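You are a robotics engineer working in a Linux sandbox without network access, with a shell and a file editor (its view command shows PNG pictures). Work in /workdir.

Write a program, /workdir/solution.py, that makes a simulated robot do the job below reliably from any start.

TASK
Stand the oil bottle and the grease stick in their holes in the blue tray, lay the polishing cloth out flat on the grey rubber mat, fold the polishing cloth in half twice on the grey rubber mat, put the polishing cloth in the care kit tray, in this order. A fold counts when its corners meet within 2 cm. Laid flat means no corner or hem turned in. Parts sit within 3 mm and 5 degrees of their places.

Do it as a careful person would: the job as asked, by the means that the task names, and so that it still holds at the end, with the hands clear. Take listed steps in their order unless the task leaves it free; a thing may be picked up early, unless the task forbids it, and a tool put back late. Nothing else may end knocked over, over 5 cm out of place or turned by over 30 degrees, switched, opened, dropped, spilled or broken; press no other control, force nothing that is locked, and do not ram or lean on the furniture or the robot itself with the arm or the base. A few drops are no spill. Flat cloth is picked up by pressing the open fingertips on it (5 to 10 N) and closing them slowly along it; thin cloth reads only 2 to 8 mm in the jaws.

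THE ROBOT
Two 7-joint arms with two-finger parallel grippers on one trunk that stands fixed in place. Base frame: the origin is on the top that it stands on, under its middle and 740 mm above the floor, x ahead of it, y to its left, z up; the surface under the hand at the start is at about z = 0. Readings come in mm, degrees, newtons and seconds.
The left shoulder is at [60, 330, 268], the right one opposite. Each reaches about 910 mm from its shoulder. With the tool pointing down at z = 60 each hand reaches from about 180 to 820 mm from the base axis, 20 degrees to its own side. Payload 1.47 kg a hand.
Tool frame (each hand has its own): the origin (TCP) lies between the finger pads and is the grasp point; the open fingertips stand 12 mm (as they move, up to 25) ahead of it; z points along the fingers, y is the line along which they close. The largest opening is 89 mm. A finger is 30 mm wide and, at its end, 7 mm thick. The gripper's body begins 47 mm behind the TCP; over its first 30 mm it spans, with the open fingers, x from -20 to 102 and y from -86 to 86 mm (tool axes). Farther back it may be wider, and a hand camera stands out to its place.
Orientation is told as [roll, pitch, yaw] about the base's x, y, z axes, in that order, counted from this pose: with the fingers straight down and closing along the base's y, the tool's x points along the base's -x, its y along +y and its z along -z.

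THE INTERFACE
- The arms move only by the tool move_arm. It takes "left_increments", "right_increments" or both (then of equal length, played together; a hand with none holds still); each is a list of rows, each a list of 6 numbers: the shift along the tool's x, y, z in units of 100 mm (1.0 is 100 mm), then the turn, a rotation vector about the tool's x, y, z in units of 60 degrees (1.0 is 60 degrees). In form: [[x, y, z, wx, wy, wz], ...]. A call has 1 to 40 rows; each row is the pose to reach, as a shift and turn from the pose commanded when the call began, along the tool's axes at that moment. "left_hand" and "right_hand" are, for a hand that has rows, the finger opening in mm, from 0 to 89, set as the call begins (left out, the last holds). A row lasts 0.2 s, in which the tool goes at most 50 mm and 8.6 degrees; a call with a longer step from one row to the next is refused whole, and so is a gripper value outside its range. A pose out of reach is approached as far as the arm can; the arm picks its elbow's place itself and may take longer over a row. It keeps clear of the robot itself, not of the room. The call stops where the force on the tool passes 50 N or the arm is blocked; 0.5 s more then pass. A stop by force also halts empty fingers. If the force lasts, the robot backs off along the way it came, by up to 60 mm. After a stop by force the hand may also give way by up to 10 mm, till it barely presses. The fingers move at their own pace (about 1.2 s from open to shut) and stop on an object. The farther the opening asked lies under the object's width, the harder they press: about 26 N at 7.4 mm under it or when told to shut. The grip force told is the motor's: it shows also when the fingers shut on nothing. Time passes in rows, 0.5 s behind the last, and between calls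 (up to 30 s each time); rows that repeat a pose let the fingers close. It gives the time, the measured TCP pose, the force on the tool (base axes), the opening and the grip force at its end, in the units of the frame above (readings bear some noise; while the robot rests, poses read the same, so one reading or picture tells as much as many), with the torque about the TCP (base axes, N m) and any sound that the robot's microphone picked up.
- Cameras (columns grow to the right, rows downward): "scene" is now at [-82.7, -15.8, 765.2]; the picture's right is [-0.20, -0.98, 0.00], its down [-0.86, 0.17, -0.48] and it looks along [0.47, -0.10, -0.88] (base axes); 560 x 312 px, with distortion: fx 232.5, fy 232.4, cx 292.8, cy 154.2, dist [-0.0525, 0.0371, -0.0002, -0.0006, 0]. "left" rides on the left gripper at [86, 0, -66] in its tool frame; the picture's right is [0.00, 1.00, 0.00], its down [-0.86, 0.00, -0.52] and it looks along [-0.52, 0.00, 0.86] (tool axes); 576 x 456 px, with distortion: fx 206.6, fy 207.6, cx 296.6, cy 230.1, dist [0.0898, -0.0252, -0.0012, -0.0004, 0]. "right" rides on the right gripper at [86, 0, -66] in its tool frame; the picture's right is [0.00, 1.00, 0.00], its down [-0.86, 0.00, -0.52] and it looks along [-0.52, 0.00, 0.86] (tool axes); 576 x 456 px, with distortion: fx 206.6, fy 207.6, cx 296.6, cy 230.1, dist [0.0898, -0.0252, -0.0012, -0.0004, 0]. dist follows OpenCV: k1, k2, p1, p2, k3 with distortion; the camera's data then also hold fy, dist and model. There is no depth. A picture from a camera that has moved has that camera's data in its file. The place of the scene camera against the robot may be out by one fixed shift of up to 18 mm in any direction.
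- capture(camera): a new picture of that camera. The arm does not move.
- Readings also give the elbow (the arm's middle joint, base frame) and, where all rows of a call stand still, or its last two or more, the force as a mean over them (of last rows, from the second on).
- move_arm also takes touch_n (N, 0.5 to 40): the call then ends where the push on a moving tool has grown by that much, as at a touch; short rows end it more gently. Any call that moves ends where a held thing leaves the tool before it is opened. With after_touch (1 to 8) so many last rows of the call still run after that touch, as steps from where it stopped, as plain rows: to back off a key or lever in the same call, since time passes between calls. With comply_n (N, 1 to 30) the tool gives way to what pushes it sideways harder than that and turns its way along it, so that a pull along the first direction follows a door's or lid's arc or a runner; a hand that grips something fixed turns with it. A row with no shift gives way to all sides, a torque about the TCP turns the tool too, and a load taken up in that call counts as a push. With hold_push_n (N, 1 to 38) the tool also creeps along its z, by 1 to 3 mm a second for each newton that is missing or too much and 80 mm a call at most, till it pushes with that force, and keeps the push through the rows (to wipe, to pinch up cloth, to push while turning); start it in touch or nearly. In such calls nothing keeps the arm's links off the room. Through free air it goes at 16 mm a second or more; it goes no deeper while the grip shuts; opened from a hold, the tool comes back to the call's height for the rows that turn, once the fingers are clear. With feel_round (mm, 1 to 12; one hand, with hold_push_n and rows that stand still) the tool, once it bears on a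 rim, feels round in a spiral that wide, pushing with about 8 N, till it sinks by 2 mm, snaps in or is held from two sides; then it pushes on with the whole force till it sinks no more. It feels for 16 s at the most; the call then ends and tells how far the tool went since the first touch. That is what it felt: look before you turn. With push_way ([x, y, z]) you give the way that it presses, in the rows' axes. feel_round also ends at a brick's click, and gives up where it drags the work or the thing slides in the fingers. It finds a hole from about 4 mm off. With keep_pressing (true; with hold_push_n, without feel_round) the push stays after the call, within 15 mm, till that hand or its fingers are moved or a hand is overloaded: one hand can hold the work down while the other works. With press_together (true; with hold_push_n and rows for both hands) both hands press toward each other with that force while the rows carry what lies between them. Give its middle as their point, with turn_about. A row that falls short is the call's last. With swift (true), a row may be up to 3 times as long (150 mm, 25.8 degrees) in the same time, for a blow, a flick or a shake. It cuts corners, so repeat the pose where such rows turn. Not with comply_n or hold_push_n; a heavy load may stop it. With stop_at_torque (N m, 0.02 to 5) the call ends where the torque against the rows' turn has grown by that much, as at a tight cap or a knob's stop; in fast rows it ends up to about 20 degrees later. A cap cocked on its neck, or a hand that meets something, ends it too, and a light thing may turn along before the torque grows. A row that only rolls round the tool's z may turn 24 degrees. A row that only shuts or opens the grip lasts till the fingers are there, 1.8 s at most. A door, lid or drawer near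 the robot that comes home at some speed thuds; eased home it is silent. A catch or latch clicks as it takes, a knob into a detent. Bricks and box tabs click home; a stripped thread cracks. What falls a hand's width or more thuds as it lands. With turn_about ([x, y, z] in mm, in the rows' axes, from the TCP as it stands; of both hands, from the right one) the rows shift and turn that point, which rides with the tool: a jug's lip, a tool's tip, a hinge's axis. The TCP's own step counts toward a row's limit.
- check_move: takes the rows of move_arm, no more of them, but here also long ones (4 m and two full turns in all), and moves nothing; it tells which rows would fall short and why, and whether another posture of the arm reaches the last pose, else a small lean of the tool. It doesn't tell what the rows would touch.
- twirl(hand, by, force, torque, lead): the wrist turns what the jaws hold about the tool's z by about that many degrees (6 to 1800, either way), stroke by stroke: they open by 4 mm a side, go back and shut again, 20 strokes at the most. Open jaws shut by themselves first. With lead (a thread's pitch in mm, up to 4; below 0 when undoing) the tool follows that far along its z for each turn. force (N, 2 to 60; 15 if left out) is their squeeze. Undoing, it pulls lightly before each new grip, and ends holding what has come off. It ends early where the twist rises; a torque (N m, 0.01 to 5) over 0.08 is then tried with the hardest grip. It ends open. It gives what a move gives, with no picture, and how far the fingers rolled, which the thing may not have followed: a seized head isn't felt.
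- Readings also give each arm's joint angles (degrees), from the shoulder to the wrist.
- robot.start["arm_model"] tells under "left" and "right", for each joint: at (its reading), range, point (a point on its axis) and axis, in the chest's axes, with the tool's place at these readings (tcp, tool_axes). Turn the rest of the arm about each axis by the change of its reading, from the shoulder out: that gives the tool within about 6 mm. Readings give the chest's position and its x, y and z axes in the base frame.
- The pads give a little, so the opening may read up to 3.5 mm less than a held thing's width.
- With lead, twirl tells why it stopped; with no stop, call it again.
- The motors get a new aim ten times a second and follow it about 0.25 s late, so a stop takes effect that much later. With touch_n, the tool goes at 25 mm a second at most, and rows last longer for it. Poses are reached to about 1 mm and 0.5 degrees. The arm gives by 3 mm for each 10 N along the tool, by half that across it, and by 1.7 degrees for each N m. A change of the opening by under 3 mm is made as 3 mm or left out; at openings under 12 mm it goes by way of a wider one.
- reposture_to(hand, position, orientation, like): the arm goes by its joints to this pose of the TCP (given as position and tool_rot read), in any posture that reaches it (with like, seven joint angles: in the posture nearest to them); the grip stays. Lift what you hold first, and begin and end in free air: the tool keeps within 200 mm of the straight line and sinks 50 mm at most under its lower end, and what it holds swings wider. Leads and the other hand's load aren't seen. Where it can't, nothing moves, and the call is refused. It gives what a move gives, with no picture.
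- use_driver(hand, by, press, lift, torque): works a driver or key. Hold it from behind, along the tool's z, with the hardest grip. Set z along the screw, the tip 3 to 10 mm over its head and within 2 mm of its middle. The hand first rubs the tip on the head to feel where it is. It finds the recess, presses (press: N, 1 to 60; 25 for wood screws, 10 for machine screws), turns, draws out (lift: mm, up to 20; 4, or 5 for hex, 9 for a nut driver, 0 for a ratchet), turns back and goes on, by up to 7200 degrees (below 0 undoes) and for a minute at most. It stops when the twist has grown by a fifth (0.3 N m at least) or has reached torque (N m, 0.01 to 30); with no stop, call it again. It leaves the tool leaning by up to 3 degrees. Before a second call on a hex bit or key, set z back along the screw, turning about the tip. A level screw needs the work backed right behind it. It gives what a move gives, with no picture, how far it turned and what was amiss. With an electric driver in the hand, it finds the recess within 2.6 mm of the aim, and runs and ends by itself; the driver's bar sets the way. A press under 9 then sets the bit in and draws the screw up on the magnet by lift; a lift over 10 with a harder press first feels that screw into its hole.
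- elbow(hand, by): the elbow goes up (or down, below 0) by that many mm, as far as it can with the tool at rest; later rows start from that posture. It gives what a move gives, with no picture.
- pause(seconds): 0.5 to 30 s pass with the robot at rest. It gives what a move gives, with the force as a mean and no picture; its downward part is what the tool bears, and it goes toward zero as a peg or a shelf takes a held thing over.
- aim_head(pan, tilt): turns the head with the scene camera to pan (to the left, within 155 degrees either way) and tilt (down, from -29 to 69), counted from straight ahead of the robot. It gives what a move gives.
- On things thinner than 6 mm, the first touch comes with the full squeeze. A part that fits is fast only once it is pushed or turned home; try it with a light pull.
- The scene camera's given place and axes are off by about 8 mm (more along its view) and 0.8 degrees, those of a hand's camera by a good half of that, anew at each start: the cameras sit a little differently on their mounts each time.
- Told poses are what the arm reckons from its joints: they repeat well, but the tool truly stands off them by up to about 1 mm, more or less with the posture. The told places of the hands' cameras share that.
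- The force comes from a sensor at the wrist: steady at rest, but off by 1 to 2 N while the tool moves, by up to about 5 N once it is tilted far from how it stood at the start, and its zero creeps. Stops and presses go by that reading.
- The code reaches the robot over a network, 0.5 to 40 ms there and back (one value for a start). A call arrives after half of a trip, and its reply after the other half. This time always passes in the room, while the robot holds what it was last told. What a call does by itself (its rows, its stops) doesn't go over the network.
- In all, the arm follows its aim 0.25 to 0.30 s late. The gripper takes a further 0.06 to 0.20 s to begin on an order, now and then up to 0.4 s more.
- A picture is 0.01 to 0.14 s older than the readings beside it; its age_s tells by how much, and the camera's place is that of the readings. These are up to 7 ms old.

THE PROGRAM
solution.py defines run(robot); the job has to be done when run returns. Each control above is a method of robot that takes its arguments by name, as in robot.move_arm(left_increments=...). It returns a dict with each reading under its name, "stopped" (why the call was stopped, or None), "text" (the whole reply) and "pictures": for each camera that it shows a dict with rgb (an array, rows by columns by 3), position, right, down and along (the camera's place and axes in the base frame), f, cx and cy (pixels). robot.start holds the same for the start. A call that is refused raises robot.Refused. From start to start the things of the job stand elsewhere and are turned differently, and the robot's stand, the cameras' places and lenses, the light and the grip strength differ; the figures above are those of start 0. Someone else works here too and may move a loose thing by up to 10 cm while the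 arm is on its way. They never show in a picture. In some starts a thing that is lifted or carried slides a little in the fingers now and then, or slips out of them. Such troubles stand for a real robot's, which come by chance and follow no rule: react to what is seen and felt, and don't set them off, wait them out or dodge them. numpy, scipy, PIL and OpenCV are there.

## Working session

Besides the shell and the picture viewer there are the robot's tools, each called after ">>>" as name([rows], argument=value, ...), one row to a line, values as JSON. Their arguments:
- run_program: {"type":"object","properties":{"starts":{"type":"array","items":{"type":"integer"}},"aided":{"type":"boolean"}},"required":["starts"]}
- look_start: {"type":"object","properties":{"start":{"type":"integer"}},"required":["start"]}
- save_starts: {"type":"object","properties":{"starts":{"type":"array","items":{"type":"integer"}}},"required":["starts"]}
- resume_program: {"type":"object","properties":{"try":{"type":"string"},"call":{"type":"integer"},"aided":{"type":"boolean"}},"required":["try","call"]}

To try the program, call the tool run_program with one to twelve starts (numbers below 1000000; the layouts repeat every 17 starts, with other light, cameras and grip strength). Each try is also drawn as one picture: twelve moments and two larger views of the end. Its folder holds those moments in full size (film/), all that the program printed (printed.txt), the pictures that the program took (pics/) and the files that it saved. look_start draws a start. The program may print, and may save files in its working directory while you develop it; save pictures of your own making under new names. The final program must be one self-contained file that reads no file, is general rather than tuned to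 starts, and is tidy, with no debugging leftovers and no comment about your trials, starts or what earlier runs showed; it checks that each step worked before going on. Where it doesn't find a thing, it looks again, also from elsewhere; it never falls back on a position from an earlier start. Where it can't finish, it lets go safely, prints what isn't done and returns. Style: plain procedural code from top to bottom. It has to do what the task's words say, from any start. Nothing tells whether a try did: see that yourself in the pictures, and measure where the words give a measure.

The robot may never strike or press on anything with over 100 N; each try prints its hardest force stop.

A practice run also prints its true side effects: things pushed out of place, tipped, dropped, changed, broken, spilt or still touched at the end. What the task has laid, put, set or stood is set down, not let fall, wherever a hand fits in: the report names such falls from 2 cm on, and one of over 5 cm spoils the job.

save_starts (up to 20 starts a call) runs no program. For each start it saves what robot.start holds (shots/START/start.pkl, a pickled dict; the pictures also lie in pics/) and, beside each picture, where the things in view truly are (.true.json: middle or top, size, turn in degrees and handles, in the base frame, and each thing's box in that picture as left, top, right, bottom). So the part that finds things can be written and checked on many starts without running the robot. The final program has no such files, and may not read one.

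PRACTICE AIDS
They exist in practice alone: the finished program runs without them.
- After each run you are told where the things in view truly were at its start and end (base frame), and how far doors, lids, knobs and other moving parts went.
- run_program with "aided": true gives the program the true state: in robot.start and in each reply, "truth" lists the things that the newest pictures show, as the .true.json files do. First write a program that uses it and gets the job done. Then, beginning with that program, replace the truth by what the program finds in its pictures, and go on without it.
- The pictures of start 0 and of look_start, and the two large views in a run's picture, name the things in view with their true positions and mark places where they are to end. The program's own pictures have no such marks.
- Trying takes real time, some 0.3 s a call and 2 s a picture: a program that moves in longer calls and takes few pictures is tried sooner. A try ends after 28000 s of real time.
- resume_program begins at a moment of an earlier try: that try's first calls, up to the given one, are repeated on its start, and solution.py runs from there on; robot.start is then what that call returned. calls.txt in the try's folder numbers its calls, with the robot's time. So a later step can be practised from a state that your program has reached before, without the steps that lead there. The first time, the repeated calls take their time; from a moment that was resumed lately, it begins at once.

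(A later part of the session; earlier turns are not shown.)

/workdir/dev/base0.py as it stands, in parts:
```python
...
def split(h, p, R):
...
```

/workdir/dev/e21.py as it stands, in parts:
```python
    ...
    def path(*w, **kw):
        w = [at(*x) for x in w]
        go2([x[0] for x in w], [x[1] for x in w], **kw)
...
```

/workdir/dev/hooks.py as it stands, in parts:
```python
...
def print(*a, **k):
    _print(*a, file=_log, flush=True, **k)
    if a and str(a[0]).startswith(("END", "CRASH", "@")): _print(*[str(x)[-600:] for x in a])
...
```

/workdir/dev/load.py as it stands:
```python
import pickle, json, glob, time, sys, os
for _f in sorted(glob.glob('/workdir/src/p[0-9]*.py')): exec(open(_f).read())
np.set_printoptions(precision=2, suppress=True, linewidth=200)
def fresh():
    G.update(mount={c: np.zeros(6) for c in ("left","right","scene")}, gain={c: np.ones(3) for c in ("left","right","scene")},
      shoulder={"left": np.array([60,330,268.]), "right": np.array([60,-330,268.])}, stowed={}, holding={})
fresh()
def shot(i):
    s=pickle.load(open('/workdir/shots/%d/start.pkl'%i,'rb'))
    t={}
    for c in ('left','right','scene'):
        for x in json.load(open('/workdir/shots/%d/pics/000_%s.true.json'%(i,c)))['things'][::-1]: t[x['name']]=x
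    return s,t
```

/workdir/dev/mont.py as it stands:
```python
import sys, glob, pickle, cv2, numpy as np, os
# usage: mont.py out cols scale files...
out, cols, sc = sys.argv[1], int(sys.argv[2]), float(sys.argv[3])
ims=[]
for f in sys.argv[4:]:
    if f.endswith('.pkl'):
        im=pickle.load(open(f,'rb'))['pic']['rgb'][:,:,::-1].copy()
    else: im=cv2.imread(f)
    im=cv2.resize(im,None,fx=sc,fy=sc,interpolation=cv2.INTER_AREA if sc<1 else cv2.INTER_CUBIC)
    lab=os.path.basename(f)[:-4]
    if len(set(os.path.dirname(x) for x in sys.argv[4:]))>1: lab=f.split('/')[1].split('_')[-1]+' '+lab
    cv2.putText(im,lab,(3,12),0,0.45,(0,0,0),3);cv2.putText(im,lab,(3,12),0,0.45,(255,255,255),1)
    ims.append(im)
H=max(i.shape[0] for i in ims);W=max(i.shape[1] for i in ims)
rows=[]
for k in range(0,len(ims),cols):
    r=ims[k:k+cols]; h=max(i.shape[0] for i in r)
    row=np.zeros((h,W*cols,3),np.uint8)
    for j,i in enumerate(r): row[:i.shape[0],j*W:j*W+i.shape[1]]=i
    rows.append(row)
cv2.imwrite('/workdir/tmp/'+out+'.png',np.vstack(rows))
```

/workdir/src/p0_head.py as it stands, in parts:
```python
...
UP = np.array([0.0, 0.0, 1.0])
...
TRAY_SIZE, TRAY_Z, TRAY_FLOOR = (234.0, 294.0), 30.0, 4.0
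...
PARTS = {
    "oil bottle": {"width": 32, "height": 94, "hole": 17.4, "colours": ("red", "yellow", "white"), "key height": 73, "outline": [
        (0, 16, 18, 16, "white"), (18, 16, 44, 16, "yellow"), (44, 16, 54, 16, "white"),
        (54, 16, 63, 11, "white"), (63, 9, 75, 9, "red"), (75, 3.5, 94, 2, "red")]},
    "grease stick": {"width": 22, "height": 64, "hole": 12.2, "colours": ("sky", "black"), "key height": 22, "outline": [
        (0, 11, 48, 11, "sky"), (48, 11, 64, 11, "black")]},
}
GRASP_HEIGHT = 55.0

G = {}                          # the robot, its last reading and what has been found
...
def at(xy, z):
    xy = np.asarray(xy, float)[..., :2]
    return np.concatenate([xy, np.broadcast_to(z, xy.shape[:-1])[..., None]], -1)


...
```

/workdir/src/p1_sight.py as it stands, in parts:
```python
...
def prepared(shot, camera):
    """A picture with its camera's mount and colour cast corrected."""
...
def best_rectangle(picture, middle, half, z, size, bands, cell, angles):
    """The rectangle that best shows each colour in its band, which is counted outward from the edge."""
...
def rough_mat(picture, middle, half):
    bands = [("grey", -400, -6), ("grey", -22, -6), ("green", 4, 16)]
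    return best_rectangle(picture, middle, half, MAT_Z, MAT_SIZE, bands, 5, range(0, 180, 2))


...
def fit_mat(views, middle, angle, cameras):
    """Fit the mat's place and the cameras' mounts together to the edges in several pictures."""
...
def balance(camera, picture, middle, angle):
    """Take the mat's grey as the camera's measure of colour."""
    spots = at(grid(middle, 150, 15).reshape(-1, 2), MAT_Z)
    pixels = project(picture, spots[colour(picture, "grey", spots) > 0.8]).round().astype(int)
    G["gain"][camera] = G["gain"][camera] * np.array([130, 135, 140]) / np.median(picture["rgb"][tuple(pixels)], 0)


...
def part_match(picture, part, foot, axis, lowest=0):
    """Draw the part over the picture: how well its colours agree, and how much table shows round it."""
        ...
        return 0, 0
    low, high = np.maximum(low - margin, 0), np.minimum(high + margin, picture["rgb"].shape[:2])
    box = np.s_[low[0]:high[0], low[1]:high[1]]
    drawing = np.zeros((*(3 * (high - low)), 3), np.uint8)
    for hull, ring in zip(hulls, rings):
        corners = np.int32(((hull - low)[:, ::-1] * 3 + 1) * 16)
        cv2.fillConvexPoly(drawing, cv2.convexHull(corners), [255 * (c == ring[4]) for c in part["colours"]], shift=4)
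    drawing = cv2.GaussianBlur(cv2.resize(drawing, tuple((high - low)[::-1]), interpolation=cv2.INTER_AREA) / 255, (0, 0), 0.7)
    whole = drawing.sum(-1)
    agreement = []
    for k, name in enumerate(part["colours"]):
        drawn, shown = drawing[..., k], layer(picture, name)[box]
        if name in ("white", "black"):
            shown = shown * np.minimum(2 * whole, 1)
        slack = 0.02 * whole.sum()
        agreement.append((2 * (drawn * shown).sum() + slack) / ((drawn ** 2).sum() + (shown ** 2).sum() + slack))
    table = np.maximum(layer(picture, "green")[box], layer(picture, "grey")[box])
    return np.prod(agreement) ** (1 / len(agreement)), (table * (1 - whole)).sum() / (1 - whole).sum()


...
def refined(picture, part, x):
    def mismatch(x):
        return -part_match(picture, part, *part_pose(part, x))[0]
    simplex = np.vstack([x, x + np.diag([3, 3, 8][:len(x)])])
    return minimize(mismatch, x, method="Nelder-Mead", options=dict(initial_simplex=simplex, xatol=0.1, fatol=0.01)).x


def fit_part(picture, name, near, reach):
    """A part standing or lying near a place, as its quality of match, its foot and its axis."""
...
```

View /workdir/tmp/a.png

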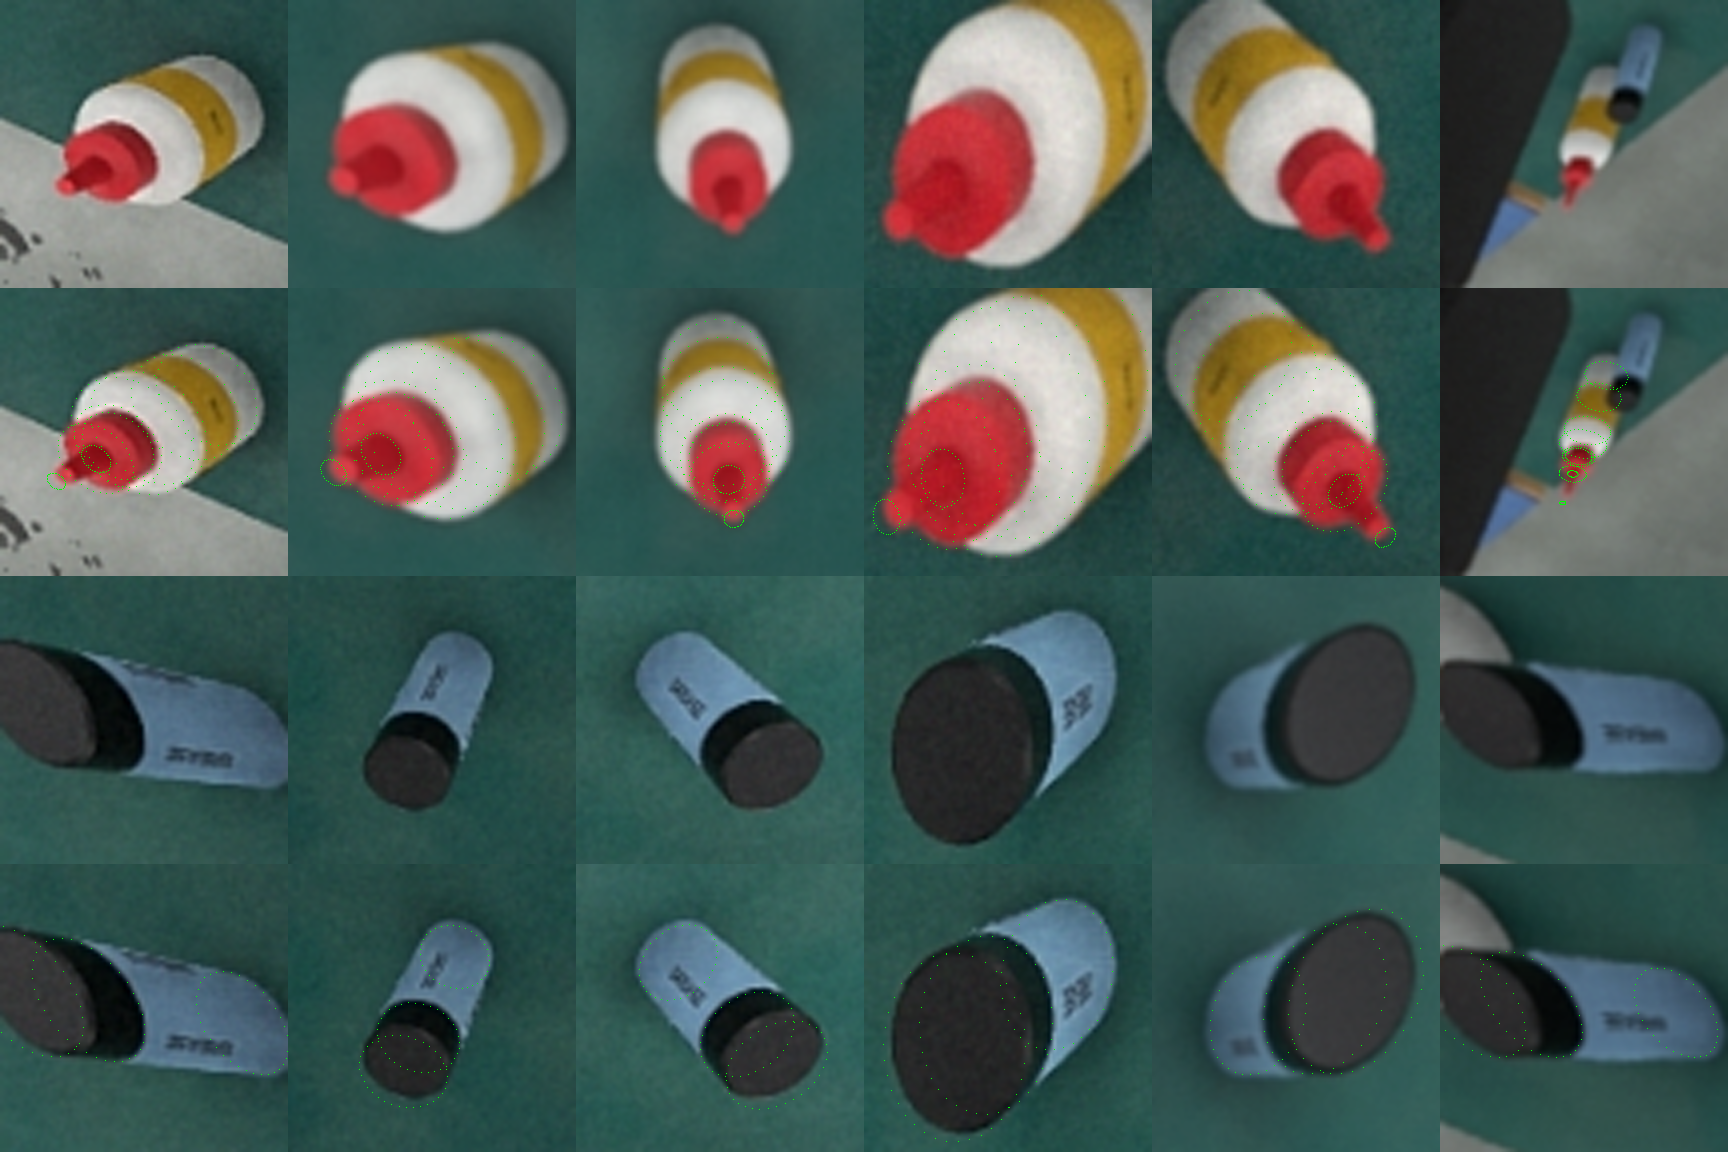

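```bash
cd /workdir; cat > tmp/t5.py <<'E'
exec(open('/workdir/dev/load.py').read())
TN={"oil bottle":"rail oil bottle","grease stick":"grease stick"}
sel={"oil bottle":[('1','003'),('1','016'),('1','017'),('3','016'),('3','019'),('3','020'),('12','016'),('12','017'),('12','019'),('12','020')],"grease stick":[('1','003'),('1','016'),('1','017'),('1','019'),('1','015'),('3','016'),('27','003'),('27','002')]}
def mk(n,p):
    if n[0]=='o': return dict(PARTS[n],outline=[(0,16,p[0],16,"white"),(p[0],16,p[1],16,"yellow"),(p[1],16,p[2],16,"white"),(p[2],16,p[3],p[4],"white"),(p[3],p[5],p[6],p[5],"red"),(p[6],p[7],p[8],p[9],"red")])
    return dict(PARTS[n],outline=[(0,11,p[0],11,"sky"),(p[0],p[1],p[2],p[1],"black")])
P0={"oil bottle":[18,44,54,63,11,9,75,3.5,94,2],"grease stick":[48,11,64]}
for n in sel:
  V=[]
  for run,v in sel[n]:
    d=pickle.load(open(glob.glob('runs/037_start%s/v%s*.pkl'%(run,v))[0],'rb'))
    last=pickle.load(open(sorted(glob.glob('runs/037_start%s/v*.pkl'%run))[-1],'rb')); G.update(last['G'])
    pic=prepared(d['pic'],d['cam']); t=np.array(last['all'][TN[n]]['centre'],float)
    V.append([pic,t,t[:2].copy()])
  G['tray']=None; G['mat']=(np.array([2000,0]),0)
  p=np.array(P0[n],float)
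  for it in range(8):
    for v in V: v[2]=refined(v[0],mk(n,p),v[2])
    f=lambda p:-np.mean([part_match(v[0],mk(n,p),at(v[2],0),UP)[0] for v in V])
    r=minimize(f,p,method='Nelder-Mead',options=dict(initial_simplex=np.vstack([p,p+np.eye(len(p))]),maxfev=200)); p=r.x
  print(n,p.round(1),r.fun)
  for s,v in zip(sel[n],V): print(s,(v[2]-v[1][:2]).round(1),'cam',(v[0]['place']-v[1]).round())
E
time python3 tmp/t5.py
```

```text
oil bottle [20.1 44.6 54.9 61.4 11.3  8.8 73.3  5.8 94.2  0.4] -0.9772202758624301
('1', '003') [-0.5 -1.1] cam [-20. 142. 251.]
('1', '016') [0.8 1.9] cam [ 21.  -4. 186.]
('1', '017') [0.3 0.4] cam [ 18.   6. 182.]
('3', '016') [ 0.5 -0.3] cam [ 11.  -3. 198.]
('3', '019') [-1.1  0.9] cam [ 70. -36. 198.]
('3', '020') [-2.9  0.8] cam [ 70. -32. 199.]
('12', '016') [-0.5  2. ] cam [ 39. -52. 161.]
('12', '017') [-1.5  0.5] cam [ 57.   6. 155.]
('12', '019') [-2.2  1.5] cam [104. -20. 177.]
('12', '020') [-2.9  0.8] cam [107.   8. 173.]
grease stick [48.8 10.9 58.5] -0.9541054977846821
('1', '003') [-1.8  0.4] cam [ 83. 185. 266.]
('1', '016') [-3.5  1. ] cam [124.  39. 201.]
('1', '017') [-3.6 -0.2] cam [121.  49. 197.]
('1', '019') [-1.4  1.8] cam [ 43. -30. 176.]
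('1', '015') [-4.   0.1] cam [147.  67. 334.]
('3', '016') [ 1.5 -1.3] cam [-51.  32. 213.]
('27', '003') [-0.4 -3.3] cam [ 86. 208. 280.]
('27', '002') [-3.2 -6.9] cam [181. 484. 380.]
real	0m21.310s
user	0m21.320s
sys	0m0.176s
```

```bash
cd /workdir; python3 - <<'E'
s=open('src/p1_sight.py').read()
s=s.replace('''            shown = shown * np.minimum(2 * whole, 1)
''','''            # These two count outside the drawing only where the ground has little of them.
            shown = shown * np.maximum(np.minimum(2 * whole, 1), 1 - 4 * (shown * around).sum())
''').replace('''    whole = drawing.sum(-1)
''','''    whole = drawing.sum(-1)
    around = (1 - whole) / (1 - whole).sum()
''').replace('''(table * (1 - whole)).sum() / (1 - whole).sum()''','''(table * around).sum()''')
open('src/p1_sight.py','w').write(s)
s=open('tmp/t5.py').read()
s=s.replace('[(0,11,p[0],11,"sky"),(p[0],p[1],p[2],p[1],"black")]','[(p[3],p[4],p[0],p[4],"sky"),(p[0],p[1],p[2],p[1],"black")]').replace('[48,11,64]','[51,11,64,3,11]')
open('tmp/t5.py','w').write(s)
E
time python3 tmp/t5.py
```

```text
oil bottle [20.4 44.9 55.6 61.5 10.1  8.8 73.3  5.7 94.3  0.3] -0.9726815506581247
('1', '003') [-0.5 -0.9] cam [-20. 142. 251.]
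('1', '016') [0.6 2.1] cam [ 21.  -4. 186.]
('1', '017') [0.3 0.3] cam [ 18.   6. 182.]
('3', '016') [ 0.6 -0.3] cam [ 11.  -3. 198.]
('3', '019') [-1.   0.9] cam [ 70. -36. 198.]
('3', '020') [-2.8  0.6] cam [ 70. -32. 199.]
('12', '016') [-0.4  1.9] cam [ 39. -52. 161.]
('12', '017') [-1.4  0.5] cam [ 57.   6. 155.]
('12', '019') [-2.   1.4] cam [104. -20. 177.]
('12', '020') [-2.8  0.7] cam [107.   8. 173.]
grease stick [51.  10.5 62.5 -0.1  9.8] -0.9601426304082628
('1', '003') [-1.1  2.4] cam [ 83. 185. 266.]
('1', '016') [-1.4  1.5] cam [124.  39. 201.]
('1', '017') [-1.7  0.4] cam [121.  49. 197.]
('1', '019') [-0.4  1.3] cam [ 43. -30. 176.]
('1', '015') [-2.4  0.9] cam [147.  67. 334.]
('3', '016') [ 0.6 -0.7] cam [-51.  32. 213.]
('27', '003') [ 0.2 -1.6] cam [ 86. 208. 280.]
('27', '002') [-2.  -3.7] cam [181. 484. 380.]
real	0m25.896s
user	0m25.856s
sys	0m0.212s
```

```bash
cd /workdir; python3 - <<'E'
s=open('src/p0_head.py').read()
a=s.index('        (0, 16, 18, 16, "white")'); b=s.index('GRASP_HEIGHT')
s=s[:a]+'''        (0, 16, 20, 16, "white"), (20, 16, 45, 16, "yellow"), (45, 16, 55.5, 16, "white"),
        (55.5, 16, 61.5, 10.5, "white"), (61.5, 9, 73.5, 9, "red"), (73.5, 4, 92, 1.5, "red")]},
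    "grease stick": {"width": 22, "height": 64, "hole": 12.2, "colours": ("sky", "black"), "key height": 24, "outline": [
        (0, 10.3, 51, 10.3, "sky"), (51, 10.7, 63, 10.7, "black")]},
}
'''+s[b:].split('\n',1)[1]
open('src/p0_head.py','w').write(s)
E
cat > tmp/t6.py <<'E'
exec(open('/workdir/dev/load.py').read())
def rough_tray(picture):
    return best_rectangle(picture, G["shoulder"]["left"][:2]+(250,0), 620, TRAY_Z/2, TRAY_SIZE, [("blue", -400, -5), ("green", 8, 25)], 6, range(0,180,6))
for run in ('1','3','12','27'):
    fs=sorted(glob.glob('runs/037_start%s/v*.pkl'%run))
    ds=[pickle.load(open(f,'rb')) for f in fs]
    last=ds[-1]; G.update(last['G']); T=last['all']['care kit tray']['centre'][:2]
    views=[(d['cam'],prepared(d['pic'],d['cam'])) for d in ds[:7]]
    m0={k:v.copy() for k,v in G['mount'].items()}
    sc,mid,ang=rough_mat(views[0][1],(400,100),650)
    # start the scene mount from the rough offset
    G['mount']['scene']=np.r_[views[0][1]['told_axes'].T@at(G['mat'][0]-mid,0),0,0,0]
    balance('scene',views[0][1],mid,ang)
    fit_mat(views,*G['mat'],['left','right','scene'])
    print(run,G['mount']['scene'],G['mount']['left']-m0['left'],G['mat'],G['gain']['scene'])
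    for f,d in zip(fs,ds):
        if d['cam']=='right': continue
        pic=prepared(d['pic'],d['cam']); t=time.time()
        s,m,a=rough_tray(pic)
        print('  ',os.path.basename(f)[:16],'%.2f'%s,(m-T).round(),a,'%.1fs'%(time.time()-t), [(fit_part(pic,n,(400,50),700)[1]-last['all'][tn]['centre'])[:2].round() for n,tn in zip(PARTS,("rail oil bottle","grease stick"))] if d['cam']=='scene' else '')
E
python3 tmp/t6.py; python3 dev/mont.py a 3 1 runs/037_start{1,3,27}/v008* runs/037_start27/v009* runs/037_start27/v01[01]*
```

```text
1 [ 7.38  8.93 11.4  -0.75  0.32 -0.26] [ 0.05 -0.03 -0.    0.    0.   -0.02] (array([421.21,   4.56]), np.float64(44.94131280711354)) [1.08 1.05 1.02]
   v001_s_find_mat. 0.77 [ 41. -12.] 138.0 0.2s [array([ 4., -2.]), array([ 3., -4.])]
   v005_l_find_mat. 0.70 [-7. -6.] 48.0 0.2s 
   v006_l_find_mat. 0.67 [-1. 42.] 132.0 0.2s 
   v007_l_find_mat. 0.44 [-553.  -30.] 42.0 0.2s 
   v008_s_find_tray 0.77 [ 41. -12.] 132.0 0.2s [array([ 5., -2.]), array([ 3., -3.])]
   v009_l_find_tray 0.67 [5. 6.] 42.0 0.2s 
   v010_l_find_hole 0.48 [-13.  -6.] 54.0 0.2s 
   v011_l_.pkl 0.41 [-385.  144.] 48.0 0.2s 
   v012_l_.pkl 0.59 [-7. 54.] 138.0 0.2s 
   v013_l_.pkl 0.38 [-79. 138.] 144.0 0.2s 
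   v014_l_.pkl 0.44 [41. 72.] 42.0 0.2s 
3 [-6.94 20.49  5.61 -0.62 -0.21  0.16] [ 0.   -0.01 -0.02 -0.   -0.    0.  ] (array([294.85, 200.27]), np.float64(89.81815910816563)) [1.07 1.06 1.05]
   v001_s_find_mat. 0.73 [39. 24.] 0.0 0.2s [array([ 2., -3.]), array([ 4., -4.])]
   v005_l_find_mat. 0.73 [27. 18.] 0.0 0.2s 
   v006_l_find_mat. 0.23 [   3. -702.] 90.0 0.2s 
   v007_l_find_mat. 0.37 [-327. -270.] 0.0 0.2s 
   v008_s_find_tray 0.61 [39. 24.] 0.0 0.2s [array([ 3., -4.]), array([ 3., -4.])]
   v009_l_find_tray 0.74 [-3.  6.] 90.0 0.2s 
   v010_l_find_hole 0.38 [-33. -18.] 90.0 0.2s 
   v011_l_.pkl 0.38 [-357.   12.] 156.0 0.2s 
   v012_l_.pkl 0.57 [-9.  6.] 90.0 0.2s 
   v013_l_.pkl 0.37 [-219.   84.] 90.0 0.2s 
   v014_l_.pkl 0.45 [-57.  84.] 90.0 0.2s 
12 [-0.04 13.24  8.67  0.63 -0.03 -0.71] [ 0.06  0.06  0.02  0.01 -0.01  0.01] (array([491.76,   4.78]), np.float64(45.156428077853114)) [1.17 1.16 1.1 ]
   v001_s_find_mat. 0.69 [36. -6.] 138.0 0.2s [array([ 5., -3.]), array([ 3., -2.])]
   v005_l_find_mat. 0.65 [-6.  0.] 48.0 0.2s 
   v006_l_find_mat. 0.65 [-6. 42.] 132.0 0.2s 
   v007_l_find_mat. 0.44 [-552.  -30.] 42.0 0.2s 
   v008_s_find_tray 0.69 [36. -6.] 138.0 0.2s [array([ 3., -3.]), array([ 4., -3.])]
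   v009_l_find_tray 0.57 [6. 0.] 42.0 0.2s 
   v010_l_find_hole 0.47 [-12. -12.] 48.0 0.2s 
   v011_l_.pkl 0.44 [-390.  132.] 48.0 0.2s 
   v012_l_.pkl 0.58 [-6. 54.] 132.0 0.2s 
   v013_l_.pkl 0.39 [-90. 156.] 60.0 0.2s 
   v014_l_.pkl 0.46 [18. 54.] 24.0 0.2s 
27 [-0.48 11.95  5.98  0.68  0.22  0.13] [-0.04  0.02 -0.01  0.    0.    0.  ] (array([491.87,   3.64]), np.float64(45.06184341072402)) [1.41 1.26 1.19]
   v001_s_find_mat. 0.72 [ 36. -12.] 138.0 0.2s [array([ 4., -5.]), array([ 5., -5.])]
   v005_l_find_mat. 0.71 [ 42. -12.] 132.0 0.2s 
   v006_l_find_mat. 0.66 [-12.  48.] 132.0 0.2s 
   v007_l_find_mat. 0.43 [-552.  -30.] 42.0 0.2s 
   v008_s_find_tray 0.72 [ 36. -12.] 138.0 0.2s [array([ 4., -5.]), array([ 4., -4.])]
   v009_l_find_tray 0.57 [ 12. -36.] 138.0 0.2s 
   v010_l_find_tray 0.53 [0. 0.] 42.0 0.2s 
   v011_l_find_tray 0.55 [  6. -42.] 138.0 0.2s 
   v012_l_find_tray 0.46 [-570.  -96.] 138.0 0.2s 
   v013_l_find_tray 0.58 [-12.  12.] 42.0 0.2s 
   v014_l_find_tray 0.56 [  6. -42.] 138.0 0.2s 
   v015_l_find_tray 0.68 [6. 0.] 42.0 0.2s 
   v016_l_find_tray 0.56 [  6. -42.] 138.0 0.2s 
```

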